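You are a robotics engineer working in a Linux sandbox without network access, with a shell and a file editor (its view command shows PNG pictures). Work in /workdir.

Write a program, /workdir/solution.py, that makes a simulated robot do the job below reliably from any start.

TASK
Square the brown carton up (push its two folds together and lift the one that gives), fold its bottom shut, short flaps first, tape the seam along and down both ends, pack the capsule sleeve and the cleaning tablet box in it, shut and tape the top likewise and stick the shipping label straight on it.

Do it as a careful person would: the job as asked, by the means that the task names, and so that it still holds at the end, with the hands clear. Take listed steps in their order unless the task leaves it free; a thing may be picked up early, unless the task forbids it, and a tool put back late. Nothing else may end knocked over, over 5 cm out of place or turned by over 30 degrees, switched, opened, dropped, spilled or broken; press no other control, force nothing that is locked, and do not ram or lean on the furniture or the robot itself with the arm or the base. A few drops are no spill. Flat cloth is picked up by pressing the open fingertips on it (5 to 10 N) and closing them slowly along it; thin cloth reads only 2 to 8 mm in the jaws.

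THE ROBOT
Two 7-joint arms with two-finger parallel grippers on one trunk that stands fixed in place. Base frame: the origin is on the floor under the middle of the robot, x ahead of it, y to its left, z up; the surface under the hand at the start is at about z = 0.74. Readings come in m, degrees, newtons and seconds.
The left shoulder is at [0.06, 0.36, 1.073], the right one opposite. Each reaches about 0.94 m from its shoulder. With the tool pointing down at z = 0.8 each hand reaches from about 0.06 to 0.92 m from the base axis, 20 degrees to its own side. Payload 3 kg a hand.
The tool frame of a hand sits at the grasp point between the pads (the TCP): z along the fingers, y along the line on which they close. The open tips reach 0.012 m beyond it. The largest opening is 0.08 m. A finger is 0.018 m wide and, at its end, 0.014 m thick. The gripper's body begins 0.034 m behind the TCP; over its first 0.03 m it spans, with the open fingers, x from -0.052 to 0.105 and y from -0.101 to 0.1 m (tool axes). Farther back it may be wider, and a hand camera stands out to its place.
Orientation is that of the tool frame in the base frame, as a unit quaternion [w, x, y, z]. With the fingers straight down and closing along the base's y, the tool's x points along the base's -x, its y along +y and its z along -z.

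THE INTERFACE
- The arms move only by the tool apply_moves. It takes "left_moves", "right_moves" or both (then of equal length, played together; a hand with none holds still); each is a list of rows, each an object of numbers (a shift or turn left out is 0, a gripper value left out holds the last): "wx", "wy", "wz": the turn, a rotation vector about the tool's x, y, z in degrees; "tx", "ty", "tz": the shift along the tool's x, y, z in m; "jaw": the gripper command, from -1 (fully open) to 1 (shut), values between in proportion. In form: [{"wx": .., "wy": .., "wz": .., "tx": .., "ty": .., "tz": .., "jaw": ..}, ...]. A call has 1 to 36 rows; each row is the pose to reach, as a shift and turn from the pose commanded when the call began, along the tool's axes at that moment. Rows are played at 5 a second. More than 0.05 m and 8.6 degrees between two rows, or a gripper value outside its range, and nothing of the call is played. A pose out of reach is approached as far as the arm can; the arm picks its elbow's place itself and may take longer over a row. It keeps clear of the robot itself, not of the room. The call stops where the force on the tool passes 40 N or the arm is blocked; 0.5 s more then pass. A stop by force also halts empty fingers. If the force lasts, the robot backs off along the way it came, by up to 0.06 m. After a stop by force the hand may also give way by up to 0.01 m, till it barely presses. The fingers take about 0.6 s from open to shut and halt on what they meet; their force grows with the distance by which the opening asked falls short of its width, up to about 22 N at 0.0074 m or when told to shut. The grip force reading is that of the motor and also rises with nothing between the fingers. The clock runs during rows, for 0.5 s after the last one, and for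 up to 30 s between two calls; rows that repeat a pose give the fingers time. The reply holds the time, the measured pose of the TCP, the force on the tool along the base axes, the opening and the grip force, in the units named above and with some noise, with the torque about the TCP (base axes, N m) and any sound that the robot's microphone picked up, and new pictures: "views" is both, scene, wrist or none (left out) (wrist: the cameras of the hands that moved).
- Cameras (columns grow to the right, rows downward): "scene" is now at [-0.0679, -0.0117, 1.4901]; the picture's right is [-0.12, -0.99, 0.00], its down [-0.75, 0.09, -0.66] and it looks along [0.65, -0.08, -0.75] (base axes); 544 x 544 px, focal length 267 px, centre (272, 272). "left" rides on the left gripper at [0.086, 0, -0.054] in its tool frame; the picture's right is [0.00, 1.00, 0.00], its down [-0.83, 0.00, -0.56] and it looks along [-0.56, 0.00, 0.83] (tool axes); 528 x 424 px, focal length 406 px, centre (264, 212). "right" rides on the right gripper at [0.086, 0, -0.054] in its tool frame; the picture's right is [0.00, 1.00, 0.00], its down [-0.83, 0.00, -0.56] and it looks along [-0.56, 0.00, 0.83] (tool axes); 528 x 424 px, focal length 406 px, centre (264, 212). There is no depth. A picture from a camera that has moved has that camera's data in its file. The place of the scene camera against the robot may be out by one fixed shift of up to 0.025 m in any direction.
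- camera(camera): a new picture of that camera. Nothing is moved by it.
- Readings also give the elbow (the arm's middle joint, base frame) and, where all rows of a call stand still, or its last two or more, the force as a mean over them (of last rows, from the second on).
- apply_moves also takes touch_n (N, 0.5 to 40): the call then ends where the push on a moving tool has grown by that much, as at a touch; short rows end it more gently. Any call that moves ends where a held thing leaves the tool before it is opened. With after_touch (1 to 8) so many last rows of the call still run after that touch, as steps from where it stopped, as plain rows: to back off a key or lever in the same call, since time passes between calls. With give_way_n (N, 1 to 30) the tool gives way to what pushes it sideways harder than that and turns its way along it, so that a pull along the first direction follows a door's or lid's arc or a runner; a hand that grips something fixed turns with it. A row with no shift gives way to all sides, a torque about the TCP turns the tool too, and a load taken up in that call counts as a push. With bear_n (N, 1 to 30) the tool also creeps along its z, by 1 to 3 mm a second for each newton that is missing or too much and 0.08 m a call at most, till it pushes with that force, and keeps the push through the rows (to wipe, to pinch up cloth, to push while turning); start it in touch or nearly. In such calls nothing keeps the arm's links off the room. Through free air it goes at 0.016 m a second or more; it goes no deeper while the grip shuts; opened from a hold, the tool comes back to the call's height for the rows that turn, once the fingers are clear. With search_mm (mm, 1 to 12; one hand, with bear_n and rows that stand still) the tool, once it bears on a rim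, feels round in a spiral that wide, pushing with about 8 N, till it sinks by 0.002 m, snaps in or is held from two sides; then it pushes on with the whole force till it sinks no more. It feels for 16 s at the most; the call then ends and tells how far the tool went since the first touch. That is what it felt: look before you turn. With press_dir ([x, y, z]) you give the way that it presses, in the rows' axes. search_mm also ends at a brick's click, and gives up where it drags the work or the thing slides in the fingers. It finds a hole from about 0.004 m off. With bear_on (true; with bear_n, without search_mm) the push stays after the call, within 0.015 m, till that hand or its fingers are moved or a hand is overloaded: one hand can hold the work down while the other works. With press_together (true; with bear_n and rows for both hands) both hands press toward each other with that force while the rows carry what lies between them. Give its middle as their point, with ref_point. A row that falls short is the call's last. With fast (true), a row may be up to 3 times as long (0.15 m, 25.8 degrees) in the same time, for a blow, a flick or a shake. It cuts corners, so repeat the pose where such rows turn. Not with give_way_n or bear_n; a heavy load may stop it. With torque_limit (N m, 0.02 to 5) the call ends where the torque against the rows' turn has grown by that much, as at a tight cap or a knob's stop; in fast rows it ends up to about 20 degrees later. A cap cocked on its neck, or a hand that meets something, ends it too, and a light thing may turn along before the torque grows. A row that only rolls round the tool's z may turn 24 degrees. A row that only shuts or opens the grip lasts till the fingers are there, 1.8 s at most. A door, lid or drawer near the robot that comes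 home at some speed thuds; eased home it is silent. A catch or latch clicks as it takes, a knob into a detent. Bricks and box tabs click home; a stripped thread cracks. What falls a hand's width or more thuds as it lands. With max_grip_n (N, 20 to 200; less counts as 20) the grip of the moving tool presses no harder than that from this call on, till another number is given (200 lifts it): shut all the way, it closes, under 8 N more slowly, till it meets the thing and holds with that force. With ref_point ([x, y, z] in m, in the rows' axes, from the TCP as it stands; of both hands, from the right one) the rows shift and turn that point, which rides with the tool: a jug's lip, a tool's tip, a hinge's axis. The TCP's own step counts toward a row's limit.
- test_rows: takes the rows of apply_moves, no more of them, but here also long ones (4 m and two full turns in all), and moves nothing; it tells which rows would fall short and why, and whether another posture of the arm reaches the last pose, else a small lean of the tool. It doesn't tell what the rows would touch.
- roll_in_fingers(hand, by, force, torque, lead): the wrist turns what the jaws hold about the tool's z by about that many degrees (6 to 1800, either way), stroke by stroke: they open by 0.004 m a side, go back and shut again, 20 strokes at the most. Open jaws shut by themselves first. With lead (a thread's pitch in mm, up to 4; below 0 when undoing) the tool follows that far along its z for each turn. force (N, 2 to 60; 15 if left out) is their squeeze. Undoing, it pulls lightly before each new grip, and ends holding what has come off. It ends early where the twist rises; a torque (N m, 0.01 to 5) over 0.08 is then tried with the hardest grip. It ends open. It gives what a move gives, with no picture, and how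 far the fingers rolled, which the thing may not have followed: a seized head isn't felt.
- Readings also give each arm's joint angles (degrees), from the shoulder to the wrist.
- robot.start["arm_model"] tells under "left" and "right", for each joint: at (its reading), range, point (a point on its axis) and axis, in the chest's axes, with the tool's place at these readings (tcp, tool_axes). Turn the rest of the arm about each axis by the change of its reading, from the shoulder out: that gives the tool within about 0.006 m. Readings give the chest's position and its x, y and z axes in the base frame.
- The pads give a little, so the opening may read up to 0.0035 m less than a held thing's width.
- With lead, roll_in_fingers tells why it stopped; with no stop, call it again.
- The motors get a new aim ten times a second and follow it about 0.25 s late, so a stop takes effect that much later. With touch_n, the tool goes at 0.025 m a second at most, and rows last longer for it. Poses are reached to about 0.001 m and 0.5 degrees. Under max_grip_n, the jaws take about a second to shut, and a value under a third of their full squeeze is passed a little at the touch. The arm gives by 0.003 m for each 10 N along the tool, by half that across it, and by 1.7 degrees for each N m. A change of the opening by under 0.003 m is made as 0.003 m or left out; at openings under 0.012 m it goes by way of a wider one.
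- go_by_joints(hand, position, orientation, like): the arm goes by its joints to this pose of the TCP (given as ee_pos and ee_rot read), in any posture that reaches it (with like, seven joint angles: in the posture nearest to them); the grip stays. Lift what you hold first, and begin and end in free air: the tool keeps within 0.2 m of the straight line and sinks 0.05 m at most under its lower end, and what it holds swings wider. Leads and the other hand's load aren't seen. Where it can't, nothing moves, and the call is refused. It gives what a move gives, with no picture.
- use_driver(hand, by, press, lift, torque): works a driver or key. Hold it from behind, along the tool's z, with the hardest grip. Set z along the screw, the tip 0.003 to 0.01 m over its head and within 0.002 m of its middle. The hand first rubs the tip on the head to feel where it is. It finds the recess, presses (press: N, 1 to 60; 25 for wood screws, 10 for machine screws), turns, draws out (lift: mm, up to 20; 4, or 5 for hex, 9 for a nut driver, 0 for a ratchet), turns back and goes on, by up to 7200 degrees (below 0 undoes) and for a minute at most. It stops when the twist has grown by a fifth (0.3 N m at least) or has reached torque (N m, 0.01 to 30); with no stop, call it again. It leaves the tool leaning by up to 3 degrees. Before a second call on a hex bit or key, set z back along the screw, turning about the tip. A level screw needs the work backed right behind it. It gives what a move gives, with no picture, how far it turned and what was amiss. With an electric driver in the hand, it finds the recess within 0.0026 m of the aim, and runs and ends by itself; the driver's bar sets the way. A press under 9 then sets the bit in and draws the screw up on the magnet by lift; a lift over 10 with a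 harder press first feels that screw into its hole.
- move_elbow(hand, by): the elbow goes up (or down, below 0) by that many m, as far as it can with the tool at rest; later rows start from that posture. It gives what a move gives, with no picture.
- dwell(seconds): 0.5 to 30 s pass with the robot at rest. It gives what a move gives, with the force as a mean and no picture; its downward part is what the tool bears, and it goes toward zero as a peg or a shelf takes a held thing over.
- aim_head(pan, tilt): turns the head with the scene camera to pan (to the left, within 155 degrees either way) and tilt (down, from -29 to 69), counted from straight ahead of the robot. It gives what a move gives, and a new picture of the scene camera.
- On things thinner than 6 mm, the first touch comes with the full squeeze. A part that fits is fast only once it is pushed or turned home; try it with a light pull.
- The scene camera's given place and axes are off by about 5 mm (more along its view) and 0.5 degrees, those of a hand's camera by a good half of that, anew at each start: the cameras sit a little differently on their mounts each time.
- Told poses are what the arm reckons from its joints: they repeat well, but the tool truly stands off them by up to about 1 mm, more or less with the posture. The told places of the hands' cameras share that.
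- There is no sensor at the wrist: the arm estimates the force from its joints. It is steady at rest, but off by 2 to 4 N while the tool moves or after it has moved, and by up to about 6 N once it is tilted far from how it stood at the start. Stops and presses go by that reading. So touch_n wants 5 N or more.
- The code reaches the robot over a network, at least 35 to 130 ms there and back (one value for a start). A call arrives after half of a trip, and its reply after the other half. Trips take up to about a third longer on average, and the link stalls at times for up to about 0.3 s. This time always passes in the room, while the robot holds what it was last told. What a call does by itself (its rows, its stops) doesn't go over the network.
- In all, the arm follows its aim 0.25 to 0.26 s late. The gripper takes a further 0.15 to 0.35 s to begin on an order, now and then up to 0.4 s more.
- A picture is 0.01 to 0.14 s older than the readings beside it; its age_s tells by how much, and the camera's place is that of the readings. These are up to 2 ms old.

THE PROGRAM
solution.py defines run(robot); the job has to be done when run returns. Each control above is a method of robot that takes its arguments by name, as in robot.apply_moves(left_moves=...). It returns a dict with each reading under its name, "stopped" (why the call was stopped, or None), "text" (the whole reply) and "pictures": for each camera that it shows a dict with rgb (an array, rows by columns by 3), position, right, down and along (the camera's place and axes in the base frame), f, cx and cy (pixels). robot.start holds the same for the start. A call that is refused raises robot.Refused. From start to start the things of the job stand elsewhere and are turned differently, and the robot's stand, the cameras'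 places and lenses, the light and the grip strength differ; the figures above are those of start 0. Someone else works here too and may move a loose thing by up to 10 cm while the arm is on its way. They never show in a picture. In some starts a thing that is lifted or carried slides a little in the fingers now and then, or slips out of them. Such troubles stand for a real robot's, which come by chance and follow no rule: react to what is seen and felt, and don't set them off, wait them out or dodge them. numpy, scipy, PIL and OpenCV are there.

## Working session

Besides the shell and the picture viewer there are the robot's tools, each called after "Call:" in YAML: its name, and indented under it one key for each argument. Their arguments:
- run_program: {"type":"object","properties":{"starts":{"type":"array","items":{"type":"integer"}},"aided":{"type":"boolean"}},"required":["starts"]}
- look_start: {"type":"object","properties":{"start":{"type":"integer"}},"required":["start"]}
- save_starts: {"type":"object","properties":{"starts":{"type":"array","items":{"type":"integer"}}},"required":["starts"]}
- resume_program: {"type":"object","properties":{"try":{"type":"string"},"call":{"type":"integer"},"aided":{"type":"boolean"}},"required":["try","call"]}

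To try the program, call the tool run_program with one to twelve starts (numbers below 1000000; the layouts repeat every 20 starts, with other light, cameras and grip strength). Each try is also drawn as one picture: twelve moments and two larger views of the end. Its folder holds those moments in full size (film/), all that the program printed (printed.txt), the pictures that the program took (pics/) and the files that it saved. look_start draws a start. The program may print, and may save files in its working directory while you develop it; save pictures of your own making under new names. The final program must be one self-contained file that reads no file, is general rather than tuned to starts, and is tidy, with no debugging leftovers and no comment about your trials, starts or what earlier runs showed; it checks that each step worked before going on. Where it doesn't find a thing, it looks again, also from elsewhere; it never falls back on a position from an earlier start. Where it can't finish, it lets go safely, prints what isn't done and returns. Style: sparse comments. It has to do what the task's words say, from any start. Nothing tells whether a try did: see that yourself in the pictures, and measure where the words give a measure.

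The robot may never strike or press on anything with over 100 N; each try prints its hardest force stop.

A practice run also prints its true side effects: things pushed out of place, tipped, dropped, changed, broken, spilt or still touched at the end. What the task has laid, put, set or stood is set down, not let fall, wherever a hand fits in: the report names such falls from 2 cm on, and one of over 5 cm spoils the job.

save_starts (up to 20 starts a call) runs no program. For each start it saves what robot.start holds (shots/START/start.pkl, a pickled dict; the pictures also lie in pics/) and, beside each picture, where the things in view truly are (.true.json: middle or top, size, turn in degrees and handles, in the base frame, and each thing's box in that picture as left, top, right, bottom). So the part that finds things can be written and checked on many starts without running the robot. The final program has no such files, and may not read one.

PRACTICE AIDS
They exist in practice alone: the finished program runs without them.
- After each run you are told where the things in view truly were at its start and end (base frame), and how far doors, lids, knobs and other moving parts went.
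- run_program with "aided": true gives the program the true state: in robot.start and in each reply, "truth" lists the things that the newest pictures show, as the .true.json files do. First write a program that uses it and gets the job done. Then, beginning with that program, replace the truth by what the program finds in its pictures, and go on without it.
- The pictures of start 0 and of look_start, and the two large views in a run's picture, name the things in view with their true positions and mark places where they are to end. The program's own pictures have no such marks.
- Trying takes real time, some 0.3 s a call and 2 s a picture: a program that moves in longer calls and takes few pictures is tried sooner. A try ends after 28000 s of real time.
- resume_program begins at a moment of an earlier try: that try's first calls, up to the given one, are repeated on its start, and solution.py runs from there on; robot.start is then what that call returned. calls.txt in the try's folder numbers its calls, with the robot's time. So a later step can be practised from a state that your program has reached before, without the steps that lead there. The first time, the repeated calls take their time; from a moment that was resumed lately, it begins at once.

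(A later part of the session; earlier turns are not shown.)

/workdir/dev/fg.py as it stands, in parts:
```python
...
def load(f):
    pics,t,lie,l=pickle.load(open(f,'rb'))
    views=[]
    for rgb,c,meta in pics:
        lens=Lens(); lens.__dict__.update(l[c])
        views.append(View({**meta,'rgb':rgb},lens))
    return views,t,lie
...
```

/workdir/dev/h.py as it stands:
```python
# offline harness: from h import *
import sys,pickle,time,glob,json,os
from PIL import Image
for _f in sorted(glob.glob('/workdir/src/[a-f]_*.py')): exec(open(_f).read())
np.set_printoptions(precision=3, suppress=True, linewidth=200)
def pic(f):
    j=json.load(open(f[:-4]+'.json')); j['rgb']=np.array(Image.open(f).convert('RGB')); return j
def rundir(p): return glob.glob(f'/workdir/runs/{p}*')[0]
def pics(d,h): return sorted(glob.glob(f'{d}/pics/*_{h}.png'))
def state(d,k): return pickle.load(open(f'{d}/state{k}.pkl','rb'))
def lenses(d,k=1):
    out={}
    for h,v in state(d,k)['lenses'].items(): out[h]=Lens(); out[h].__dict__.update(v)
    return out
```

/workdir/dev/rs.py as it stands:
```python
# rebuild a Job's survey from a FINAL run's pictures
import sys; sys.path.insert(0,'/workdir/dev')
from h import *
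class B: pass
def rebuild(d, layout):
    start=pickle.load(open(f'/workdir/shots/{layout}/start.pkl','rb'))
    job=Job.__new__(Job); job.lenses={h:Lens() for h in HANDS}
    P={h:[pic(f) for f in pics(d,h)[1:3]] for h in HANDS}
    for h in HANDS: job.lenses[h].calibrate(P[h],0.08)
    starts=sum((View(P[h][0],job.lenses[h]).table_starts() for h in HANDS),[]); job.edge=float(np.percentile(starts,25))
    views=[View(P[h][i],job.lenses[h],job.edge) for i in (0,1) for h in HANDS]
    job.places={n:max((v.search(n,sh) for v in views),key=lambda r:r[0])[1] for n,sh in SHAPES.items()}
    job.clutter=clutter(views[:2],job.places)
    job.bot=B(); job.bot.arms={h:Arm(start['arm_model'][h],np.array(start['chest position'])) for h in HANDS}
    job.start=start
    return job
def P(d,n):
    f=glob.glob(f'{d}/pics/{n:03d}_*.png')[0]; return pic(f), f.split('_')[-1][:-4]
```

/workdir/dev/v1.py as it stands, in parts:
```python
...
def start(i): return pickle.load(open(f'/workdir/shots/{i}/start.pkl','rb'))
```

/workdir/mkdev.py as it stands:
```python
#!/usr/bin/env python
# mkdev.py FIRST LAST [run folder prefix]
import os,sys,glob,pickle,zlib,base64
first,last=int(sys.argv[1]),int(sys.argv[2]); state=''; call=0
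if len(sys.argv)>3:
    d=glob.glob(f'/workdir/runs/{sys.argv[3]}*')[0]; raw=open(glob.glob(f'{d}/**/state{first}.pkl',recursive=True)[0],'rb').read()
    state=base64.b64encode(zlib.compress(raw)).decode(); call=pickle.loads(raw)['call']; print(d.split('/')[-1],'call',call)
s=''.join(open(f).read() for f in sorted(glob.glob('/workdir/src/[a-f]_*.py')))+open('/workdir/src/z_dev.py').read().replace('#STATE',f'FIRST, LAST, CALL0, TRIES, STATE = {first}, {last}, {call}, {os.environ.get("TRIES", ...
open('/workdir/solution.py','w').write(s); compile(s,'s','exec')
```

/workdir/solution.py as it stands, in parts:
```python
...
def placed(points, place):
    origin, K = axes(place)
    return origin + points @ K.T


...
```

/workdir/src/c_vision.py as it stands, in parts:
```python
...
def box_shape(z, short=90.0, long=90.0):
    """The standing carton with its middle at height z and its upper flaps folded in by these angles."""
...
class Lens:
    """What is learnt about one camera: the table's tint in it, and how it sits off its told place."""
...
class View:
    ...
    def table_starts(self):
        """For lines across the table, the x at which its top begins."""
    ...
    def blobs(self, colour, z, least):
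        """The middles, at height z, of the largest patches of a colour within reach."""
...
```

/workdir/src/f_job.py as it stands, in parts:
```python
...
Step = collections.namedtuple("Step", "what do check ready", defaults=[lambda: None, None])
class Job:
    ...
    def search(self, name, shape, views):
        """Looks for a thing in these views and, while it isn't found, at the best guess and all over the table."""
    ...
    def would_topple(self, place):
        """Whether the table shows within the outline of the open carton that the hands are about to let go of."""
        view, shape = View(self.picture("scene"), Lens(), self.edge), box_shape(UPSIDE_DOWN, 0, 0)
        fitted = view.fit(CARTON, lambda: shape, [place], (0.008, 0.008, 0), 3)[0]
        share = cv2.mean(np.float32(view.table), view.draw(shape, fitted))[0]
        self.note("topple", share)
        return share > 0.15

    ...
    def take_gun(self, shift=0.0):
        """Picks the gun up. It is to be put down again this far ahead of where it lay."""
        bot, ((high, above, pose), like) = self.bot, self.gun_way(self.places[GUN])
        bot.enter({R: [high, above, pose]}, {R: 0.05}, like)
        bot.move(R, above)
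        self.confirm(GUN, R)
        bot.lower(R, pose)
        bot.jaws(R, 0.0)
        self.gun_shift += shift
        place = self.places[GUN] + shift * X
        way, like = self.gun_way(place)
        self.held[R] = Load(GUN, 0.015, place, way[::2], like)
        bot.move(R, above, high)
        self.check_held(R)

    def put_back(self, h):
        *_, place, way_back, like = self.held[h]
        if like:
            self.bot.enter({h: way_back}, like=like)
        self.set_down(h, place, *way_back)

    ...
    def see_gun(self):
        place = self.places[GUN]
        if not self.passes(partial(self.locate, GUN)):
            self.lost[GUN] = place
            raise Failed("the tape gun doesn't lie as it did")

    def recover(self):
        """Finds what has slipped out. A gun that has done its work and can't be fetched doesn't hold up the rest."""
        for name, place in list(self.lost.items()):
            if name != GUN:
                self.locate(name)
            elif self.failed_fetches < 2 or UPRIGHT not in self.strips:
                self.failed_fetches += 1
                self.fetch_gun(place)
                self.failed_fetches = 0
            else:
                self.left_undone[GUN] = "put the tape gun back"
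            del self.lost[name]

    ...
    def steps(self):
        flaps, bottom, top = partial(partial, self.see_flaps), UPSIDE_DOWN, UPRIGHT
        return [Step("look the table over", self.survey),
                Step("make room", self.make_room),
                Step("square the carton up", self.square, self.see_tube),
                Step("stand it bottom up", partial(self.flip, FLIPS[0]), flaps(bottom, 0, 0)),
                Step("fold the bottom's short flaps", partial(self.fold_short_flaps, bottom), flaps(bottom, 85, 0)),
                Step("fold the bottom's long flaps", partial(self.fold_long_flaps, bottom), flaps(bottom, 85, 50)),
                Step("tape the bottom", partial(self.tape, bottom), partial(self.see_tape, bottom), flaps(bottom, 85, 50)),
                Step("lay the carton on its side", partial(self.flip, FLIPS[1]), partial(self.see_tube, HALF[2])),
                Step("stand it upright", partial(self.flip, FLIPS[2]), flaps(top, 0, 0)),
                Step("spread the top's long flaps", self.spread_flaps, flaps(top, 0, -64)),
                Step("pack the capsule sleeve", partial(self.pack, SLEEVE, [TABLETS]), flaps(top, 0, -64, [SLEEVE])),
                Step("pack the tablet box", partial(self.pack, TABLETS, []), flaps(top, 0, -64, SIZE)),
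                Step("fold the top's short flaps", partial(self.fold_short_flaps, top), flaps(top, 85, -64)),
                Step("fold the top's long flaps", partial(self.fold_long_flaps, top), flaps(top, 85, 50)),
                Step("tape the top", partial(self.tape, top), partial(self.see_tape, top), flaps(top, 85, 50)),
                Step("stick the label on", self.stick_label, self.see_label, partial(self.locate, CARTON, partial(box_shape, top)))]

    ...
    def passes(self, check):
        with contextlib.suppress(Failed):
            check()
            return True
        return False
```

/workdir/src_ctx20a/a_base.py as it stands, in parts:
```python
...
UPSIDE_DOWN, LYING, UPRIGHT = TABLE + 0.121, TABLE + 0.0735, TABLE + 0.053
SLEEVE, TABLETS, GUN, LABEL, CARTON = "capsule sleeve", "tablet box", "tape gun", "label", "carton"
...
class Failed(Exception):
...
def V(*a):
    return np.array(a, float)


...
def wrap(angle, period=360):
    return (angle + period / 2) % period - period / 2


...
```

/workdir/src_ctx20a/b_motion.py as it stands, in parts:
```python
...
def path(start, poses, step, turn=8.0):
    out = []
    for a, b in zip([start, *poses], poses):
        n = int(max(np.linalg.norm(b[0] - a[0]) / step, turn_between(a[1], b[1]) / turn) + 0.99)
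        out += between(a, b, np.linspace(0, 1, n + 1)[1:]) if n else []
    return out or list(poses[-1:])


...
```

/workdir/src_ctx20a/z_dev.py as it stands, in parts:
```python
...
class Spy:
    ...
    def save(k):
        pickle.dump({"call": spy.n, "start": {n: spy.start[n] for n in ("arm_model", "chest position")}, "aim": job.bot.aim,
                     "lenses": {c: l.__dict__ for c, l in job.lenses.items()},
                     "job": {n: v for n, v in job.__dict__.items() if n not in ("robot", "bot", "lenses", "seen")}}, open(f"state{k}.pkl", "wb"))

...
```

View /tmp/e1.png

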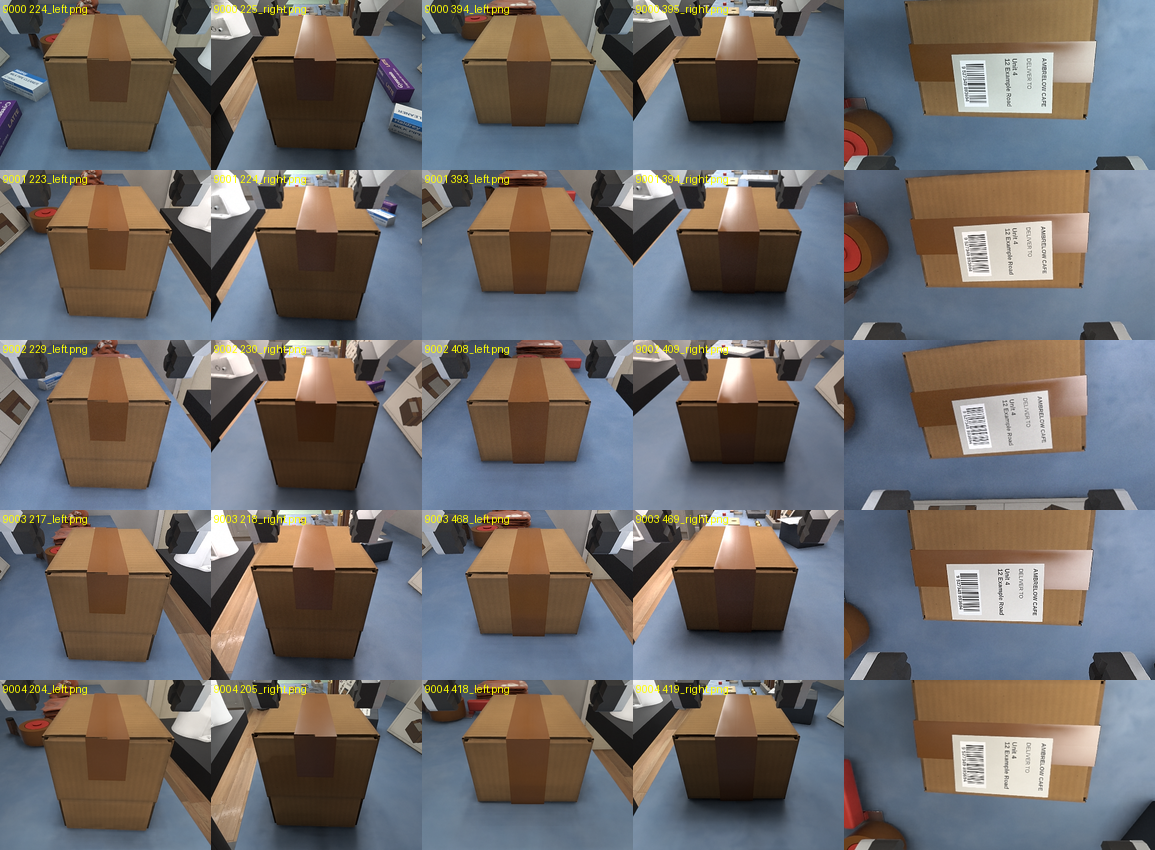

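View /tmp/e2.png

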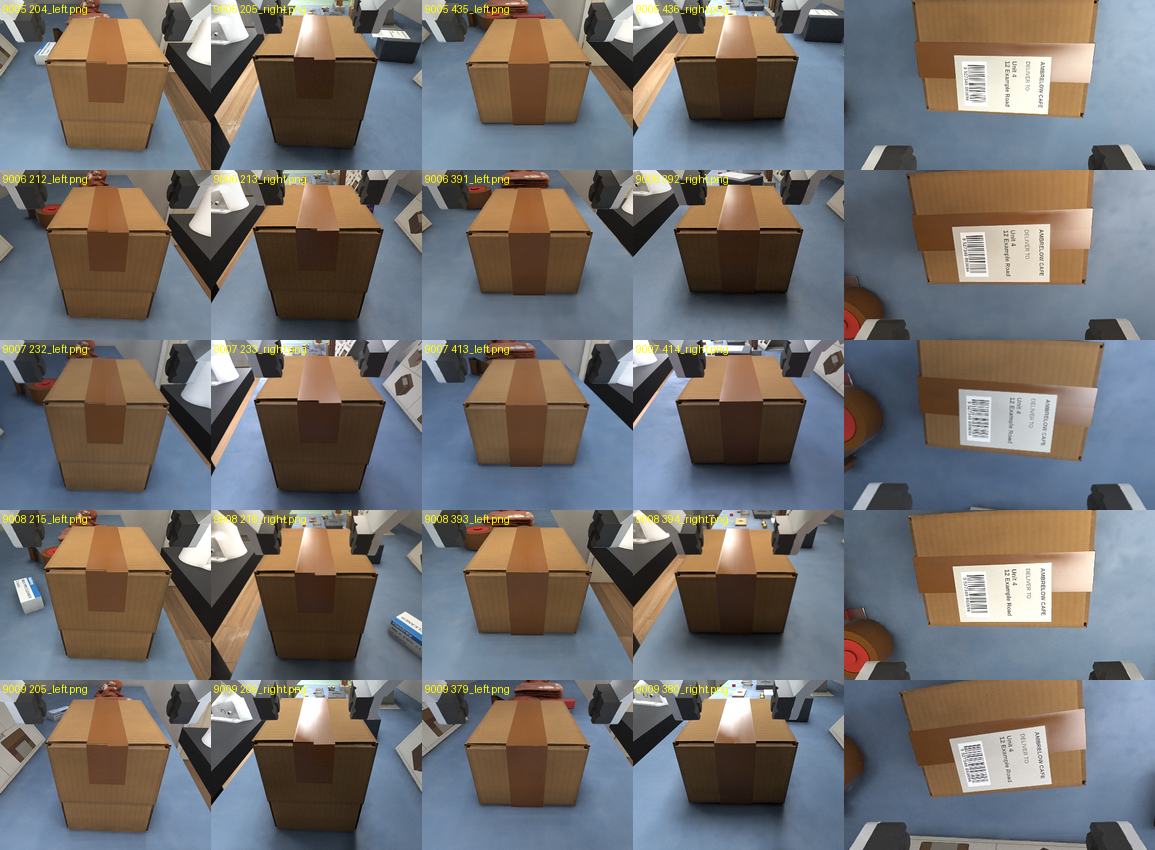

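View /tmp/p.png

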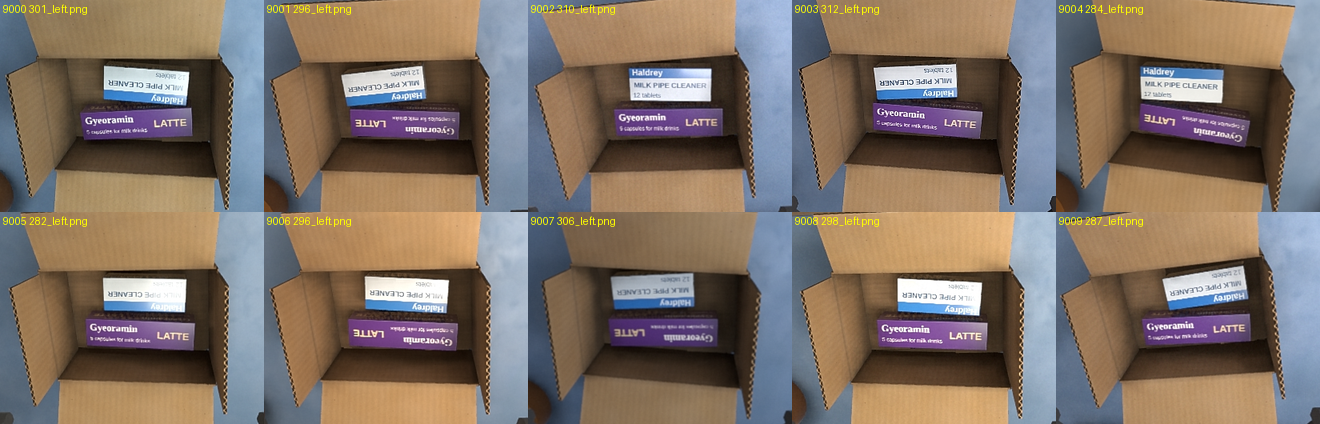

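```bash
cd /workdir; cat > dev/gunat.py <<'E'
# where the program would have placed the gun in each right-hand picture of a FINAL run
import sys; sys.path.insert(0,'/workdir/dev')
from rs import *
d,layout=sys.argv[1],int(sys.argv[2]); job=rebuild(d,layout); print('survey',job.places[GUN])
calls=[l.split() for l in open(d+'/calls.txt')]; cams=[int(c[0]) for c in calls if c[-1]=='camera']
files=[f for f in sorted(glob.glob(d+'/pics/*.png')) if not os.path.basename(f).startswith('000')]
for c,f in zip(cams,files):
    if 'right' in os.path.basename(f):
        p=pic(f); v=View(p,job.lenses[R],job.edge); m,pl=v.search(GUN,gun_shape)
        if m>0.45: print(c,os.path.basename(f),np.round(p['position'],2),pl,round(m,2))
E
python dev/gunat.py runs/169_start9004 4; sed -n 520,535p src/f_job.py
```

```text
survey [ 0.473 -0.385 -2.   ]
5 006_right.png [ 0.28 -0.4   1.32] [ 0.472 -0.386 -2.   ] 0.9
8 009_right.png [ 0.28 -0.4   1.32] [ 0.473 -0.385 -2.   ] 0.91
119 148_right.png [ 0.43 -0.4   1.05] [ 0.47  -0.385 -2.5  ] 0.85
130 160_right.png [ 0.43 -0.38  0.85] [ 0.51  -0.389 -4.5  ] 0.59
278 320_right.png [ 0.43 -0.4   1.05] [ 0.472 -0.384 -2.5  ] 0.85
289 332_right.png [ 0.43 -0.38  0.85] [ 0.512 -0.388 -4.25 ] 0.62
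318 362_right.png [ 0.43 -0.4   1.05] [ 0.533 -0.385 -2.25 ] 0.92
320 364_right.png [ 0.49 -0.4   1.05] [ 0.532 -0.384 -2.5  ] 0.88
333 377_right.png [ 0.49 -0.38  0.85] [ 0.569 -0.387 -4.   ] 0.53
        bot.creep(L, *holding(-0.053, 0.02), step=0.005)
        bot.move(L, on(place, shifted(hold_pose(z, -0.05, 0.04), -0.11 * X)))
        self.gun_retreat = [on(place, gun_pose(z, -end - 0.13, 0.05, -110))]
        roll([(end - s, 0.0095, np.interp(s, (0.05, 0.19), (-85, -130))) for s in steps(0.05, 0.2, 0.006)])
        bot.move(L, *holding(0.04, 0.04, 0.008))
        bot.creep(L, *holding(0.04, -0.005))
        self.note("hold2", bot.force(L))
        roll([(-end - out, 0.0095, -130) for out in steps(-0.007, 0.024, 0.004)]
             + [(-end - 0.024, 0.0095 - 0.0145 * k, -130 - 30 * k) for k in steps(0, 1, 0.15)]
             + [(-end - out, -0.005, -160) for out in steps(0.024, 0.004 - press / 2, 0.003)])
        roll([(-end - 0.004 + press / 2, up, -160) for up in steps(-0.005, -0.042, 0.004)])
        if "snap" not in roll([(-end - out, -0.042, np.interp(out, (0.02, 0.06), (-160, -141))) for out in steps(0.004, 0.13, 0.008)]):
            raise Failed("the tape wasn't cut")
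        self.strips.append(z)
        self.fresh_strip = True
        bot.move_all({R: self.gun_retreat, L: holding(0.04, 0.1)})
```

```bash
cd /workdir; python - <<'E'
from PIL import Image
ims=[Image.open(f'/workdir/runs/169_start{n}/film.png').crop((0,600,1280,1000)) for n in (9003,9005)]
o=Image.new('RGB',(1280,800)); [o.paste(im,(0,400*i)) for i,im in enumerate(ims)]; o.save('/tmp/m.png')
E
cat > dev/lean3.py <<'E'
import sys; sys.path.insert(0,'/workdir/dev')
from h import *
for d in sys.argv[1:]:
    lens=Lens(); P=[pic(f) for f in pics(d,'left')[1:3]]; edge=float(np.percentile(View(P[0],lens).table_starts(),25))
    for f in pics(d,'scene')[1:]:
        v=View(pic(f),Lens(),edge); c=v.blobs(CARTON,0.86,0.01)[0]
        j=Job.__new__(Job); j.edge=edge; j.picture=lambda c: pic(f); j.note=lambda t,s: print(f[5:],c[:2].round(2),round(s,3))
        j.would_topple(V(*c[:2],0))
E
python dev/lean3.py runs/169_start900?; grep -n "gun_shift\|left_undone" src/*.py | cut -c1-170
```

```text
169_start9000/pics/124_scene.png [ 0.47 -0.19] 0.013
169_start9001/pics/119_scene.png [ 0.46 -0.09] 0.003
169_start9002/pics/127_scene.png [ 0.5  -0.19] 0.001
169_start9003/pics/119_scene.png [ 0.45 -0.06] 0.004
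169_start9004/pics/106_scene.png [ 0.45 -0.09] 0.014
169_start9005/pics/106_scene.png [ 0.47 -0.1 ] 0.003
169_start9006/pics/114_scene.png [ 0.47 -0.13] 0.004
169_start9007/pics/134_scene.png [ 0.43 -0.15] 0.011
169_start9008/pics/111_scene.png [ 0.43 -0.07] 0.01
169_start9009/pics/104_scene.png [ 0.45 -0.11] 0.004
src/f_job.py:15:        self.gun_retreat, self.gun_shift, self.left_undone = [], 0.0, {}
src/f_job.py:112:            self.left_undone[z] = f"tape down both ends from the {'top' if z == UPRIGHT else 'bottom'}"
src/f_job.py:154:        if shifts and not self.gun_shift and crowding(self.room(GUN, LABEL), sweeps) > 0.02:
src/f_job.py:339:        self.gun_shift += shift
src/f_job.py:470:                self.left_undone[GUN] = "put the tape gun back"
src/f_job.py:497:        self.take_gun(-self.gun_shift * (z == UPRIGHT))
src/g_run.py:9:        undone = [*job.left_undone.values(), *(step.what for step in plan[done:])]
```

View /tmp/m.png

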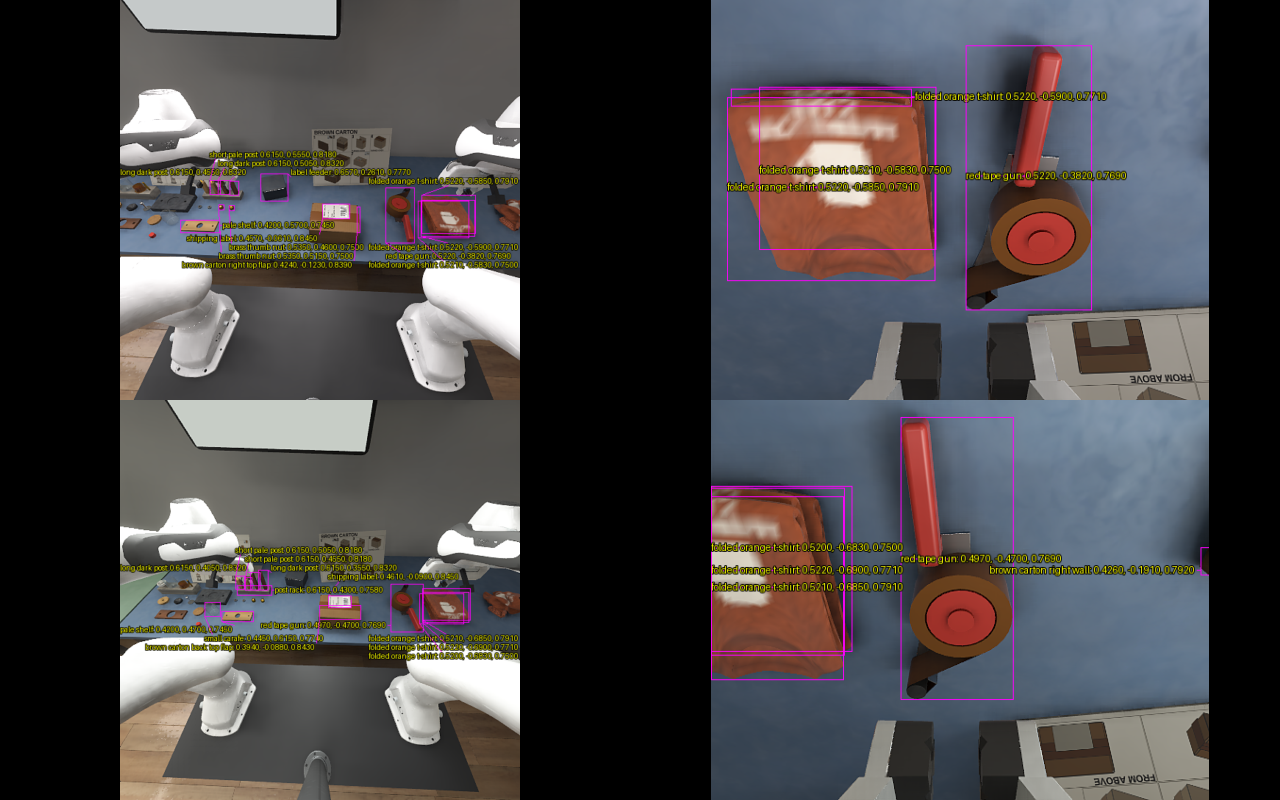

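```bash
cd /workdir; grep -h -A12 '"red tape gun"' shots/3/pics/*.true.json | tr -d ' \n' | cut -c1-200; echo
python - <<'E'
s=open('/workdir/src/f_job.py').read()
def sub(a,b):
    global s
    assert s.count(a)==1,(a,s.count(a)); s=s.replace(a,b)
sub("self.gun_retreat, self.gun_shift, self.left_undone = [], 0.0, {}","self.gun_retreat, self.gun_home, self.gun_shift, self.left_undone = [], None, 0.0, {}")
sub('"""Picks the gun up. It is to be put down again this far ahead of where it lay."""','"""Picks the gun up. It is to be put down again this far ahead of where it lay at first."""')
sub('''        self.gun_shift += shift
        place = self.places[GUN] + shift * X
''','''        if self.gun_home is None:
            self.gun_home = self.places[GUN]
        self.gun_shift, place = shift, self.gun_home + shift * X
''')
sub("self.take_gun(-self.gun_shift * (z == UPRIGHT))","self.take_gun(self.gun_shift if z == UPSIDE_DOWN else 0.0)")
sub('''    def recover(self):
''','''    def see_gun_home(self):
        if GUN not in self.left_undone:
            self.see_gun()
            if np.any(abs(wrap(self.places[GUN] - self.gun_home)) > (0.025, 0.025, 15)):
                raise Failed("the tape gun lies off its place")

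    def return_gun(self):
        """If it has slid in the fingers, it was put down off its place."""
        if not self.passes(self.see_gun_home) and not self.lost:
            self.take_gun()
            self.put_back(R)

    def recover(self):
''')
sub('''partial(self.locate, CARTON, partial(box_shape, top)))]''','''partial(self.locate, CARTON, partial(box_shape, top))),
                Step("put the tape gun back", self.return_gun, self.see_gun_home, lambda: None)]''')
open('/workdir/src/f_job.py','w').write(s)
E
sed -n 330,345p src/f_job.py; sed -n 455,490p src/f_job.py; tail -3 runs/169_start9004/calls.txt; cat mkfinal.py
```

```text
    def take_gun(self, shift=0.0):
        """Picks the gun up. It is to be put down again this far ahead of where it lay at first."""
        bot, ((high, above, pose), like) = self.bot, self.gun_way(self.places[GUN])
        bot.enter({R: [high, above, pose]}, {R: 0.05}, like)
        bot.move(R, above)
        self.confirm(GUN, R)
        bot.lower(R, pose)
        bot.jaws(R, 0.0)
        if self.gun_home is None:
            self.gun_home = self.places[GUN]
        self.gun_shift, place = shift, self.gun_home + shift * X
        way, like = self.gun_way(place)
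        self.held[R] = Load(GUN, 0.015, place, way[::2], like)
        bot.move(R, above, high)
        self.check_held(R)
    def see_gun(self):
        place = self.places[GUN]
        if not self.passes(partial(self.locate, GUN)):
            self.lost[GUN] = place
            raise Failed("the tape gun doesn't lie as it did")

    def see_gun_home(self):
        if GUN not in self.left_undone:
            self.see_gun()
            if np.any(abs(wrap(self.places[GUN] - self.gun_home)) > (0.025, 0.025, 15)):
                raise Failed("the tape gun lies off its place")

    def return_gun(self):
        """If it has slid in the fingers, it was put down off its place."""
        if not self.passes(self.see_gun_home) and not self.lost:
            self.take_gun()
            self.put_back(R)

    def recover(self):
        """Finds what has slipped out. A gun that has done its work and can't be fetched doesn't hold up the rest."""
        for name, place in list(self.lost.items()):
            if name != GUN:
                self.locate(name)
            elif self.failed_fetches < 2 or UPRIGHT not in self.strips:
                self.failed_fetches += 1
                self.fetch_gun(place)
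                self.failed_fetches = 0
            else:
                self.left_undone[GUN] = "put the tape gun back"
            del self.lost[name]

    def tape(self, z):
        """The left hand holds the flaps down; the gun rolls up the left end, along the seam and down the right end."""
        bot, place, end, slid = self.bot, self.places[CARTON], HALF[1], 0.0

        def holding(along, *ups):
412 1037.6 s apply_moves
413 1039.9 s go_by_joints
414 1041.1 s apply_moves
#!/usr/bin/env python
import glob,re
s=''.join(open(f).read() for f in sorted(glob.glob('/workdir/src/[a-g]_*.py')))
s=s.replace('    def note(self, *a):\n        pass\n\n','')
s=re.sub(r'^ *self\.note\(.*\n','',s,flags=re.M)
assert 'note' not in s
open('/workdir/solution.py','w').write(s.rstrip()+'\n'); compile(s,'s','exec'); print(len(s.splitlines()),'lines')
```

```bash
cd /workdir
python - <<'E'
import sys; sys.path.insert(0,'/workdir/dev')
from rs import *
d='runs/169_start9004'; job=rebuild(d,4); places=dict(job.places)
places[CARTON]=V(0.428,-0.095,-3); places[SLEEVE]=places[TABLETS]=places[CARTON]; places[GUN]=V(0.532,-0.384,-2.5)
pickle.dump({"call":414,"start":{n:job.start[n] for n in ("arm_model","chest position")},"aim":None,"lenses":{c:l.__dict__ for c,l in job.lenses.items()},
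  "job":dict(places=places,shapes={CARTON:box_shape(UPRIGHT)},edge=job.edge,clutter=job.clutter,bench=places[CARTON],gun_home=V(0.472,-0.384,-2.5),strips=[UPSIDE_DOWN,UPRIGHT])},open(d+'/state16.pkl','wb'))
for f in glob.glob('shots/3/**/*.true.json',recursive=True):
    j=json.load(open(f)); j=j if isinstance(j,list) else next(v for v in j.values() if isinstance(v,list))
    print([t.get('centre') for t in j if 'gun' in t['name']])
E
./mkdev.py 16 17 169_start9004
```

```text
[]
[]
[]
169_start9004 call 414
```

Call:
resume_program:
  try: "169_start9004"
  call: 414

```text
start 9004: the program ran to its end; ended at 1071 s after 16 calls; force stops 1, the hardest at 44 N; side effects: capsule sleeve was let fall 2 cm into its place; picture: runs/170_start9004/film.png
truly, at the start (base frame, m): capsule sleeve middle [0.433, 0.242, 0.76], turned 18.0 degrees; brown carton inside top [0.365, -0.022, 0.813], turned -75.0 degrees; cleaning tablet box middle [0.658, -0.224, 0.757], turned -37.0 degrees; shipping label middle [0.601, 0.171, 0.815], turned -115.0 degrees; label feeder middle [0.624, 0.16, 0.777], turned -115.0 degrees; brown carton left top flap middle [0.48, 0.041, 0.748], turned to 0.0 degrees (shut 90.0, open 0.0); brown carton front top flap middle [0.491, 0.013, 0.742], turned to 0.0 degrees (shut 90.0, open 0.0); brown carton back top flap middle [0.528, -0.122, 0.751], turned to 0.0 degrees (shut 90.0, open 0.0); brown carton left wall middle [0.4, 0.019, 0.748], turned to 2.0 degrees (shut 90.0, open 0.0); long dark post middle [0.615, 0.455, 0.832], turned -90.0 degrees; brown carton back wall middle [0.445, -0.145, 0.751], turned to 178.0 degrees (shut 90.0, open 0.0); red tape gun middle [0.567, -0.374, 0.769], turned -3.0 degrees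; long dark post middle [0.615, 0.505, 0.832], turned -90.0 degrees; brown carton left bottom flap middle [0.321, -0.003, 0.748], turned to 0.0 degrees (shut 90.0, open 0.0); brown carton back bottom flap middle [0.361, -0.168, 0.751], turned to 0.0 degrees (shut 90.0, open 0.0); brown carton front bottom flap middle [0.325, -0.033, 0.742], turned to 0.0 degrees (shut 90.0, open 0.0)
truly, at the end (base frame, m): capsule sleeve middle [0.458, -0.097, 0.767], turned -96.0 degrees; shipping label middle [0.458, -0.098, 0.845], turned -2.0 degrees; folded orange t-shirt middle [0.522, -0.585, 0.791], turned -90.0 degrees; long dark post middle [0.615, 0.455, 0.832], turned -90.0 degrees; folded orange t-shirt middle [0.522, -0.59, 0.771], turned -89.0 degrees; long dark post middle [0.615, 0.505, 0.832], turned -90.0 degrees; folded orange t-shirt middle [0.521, -0.583, 0.75], turned -91.0 degrees; red tape gun middle [0.569, -0.371, 0.769], turned -2.0 degrees; brown carton right wall middle [0.423, -0.199, 0.792], turned to 89.8 degrees (shut 90.0, open 0.0); pale shelf middle [0.42, 0.57, 0.745], turned -90.0 degrees; short pale post middle [0.615, 0.555, 0.818], turned -90.0 degrees; post rack middle [0.615, 0.53, 0.758], turned -90.0 degrees; short pale post middle [0.615, 0.605, 0.818], turned -90.0 degrees; brown carton back top flap middle [0.392, -0.096, 0.843], turned to 90.3 degrees (shut 90.0, open 0.0); label feeder middle [0.624, 0.16, 0.777], turned -115.0 degrees; brown carton front top flap middle [0.464, -0.099, 0.843], turned to 90.3 degrees (shut 90.0, open 0.0)
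truly, parts that move: brown carton left top flap turns from 90 (shut) to 0 (open) degrees: 0 at the start, 0 to 135.6 on the way, 90 at the end; brown carton front top flap turns from 90 (shut) to 0 (open) degrees: 0 at the start, -111.2 to 90.3 on the way, 90.3 at the end; brown carton back top flap turns from 90 (shut) to 0 (open) degrees: 0 at the start, -112.1 to 90.3 on the way, 90.3 at the end; brown carton left wall turns from 90 (shut) to 0 (open) degrees: 2 at the start, 2 to 132.1 on the way, 89.8 at the end; brown carton back wall turns from 90 (shut) to 0 (open) degrees: 178 at the start, 47.9 to 178 on the way, 90.2 at the end; brown carton left bottom flap turns from 90 (shut) to 0 (open) degrees: 0 at the start, 0 to 149.7 on the way, 89.7 at the end; brown carton back bottom flap turns from 90 (shut) to 0 (open) degrees: 0 at the start, 0 to 90.4 on the way, 90 at the end; brown carton front bottom flap turns from 90 (shut) to 0 (open) degrees: 0 at the start, 0 to 90.4 on the way, 90 at the end
16 put the tape gun back t0 c414
  tap 0.534 -0.383 [-2.2] m0.88 err ? 
  confirm tap [-7 0 0] 0.8915
  tap 0.473 -0.383 [-2.1] m0.85 err ? 
END 17
```

```bash
cd /workdir; ./mkfinal.py; cp solution.py final_v10.py
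python - <<'E'
import sys; sys.path.insert(0,'/workdir/dev')
from rs import *
p=rebuild('runs/169_start9003',3).places[GUN]; print('9003 gun middle at the start', placed(V(0.095,0.014,0),p)[:2], p[2])
E
```

```text
1808 lines
9003 gun middle at the start [ 0.521 -0.384] -4.0
```

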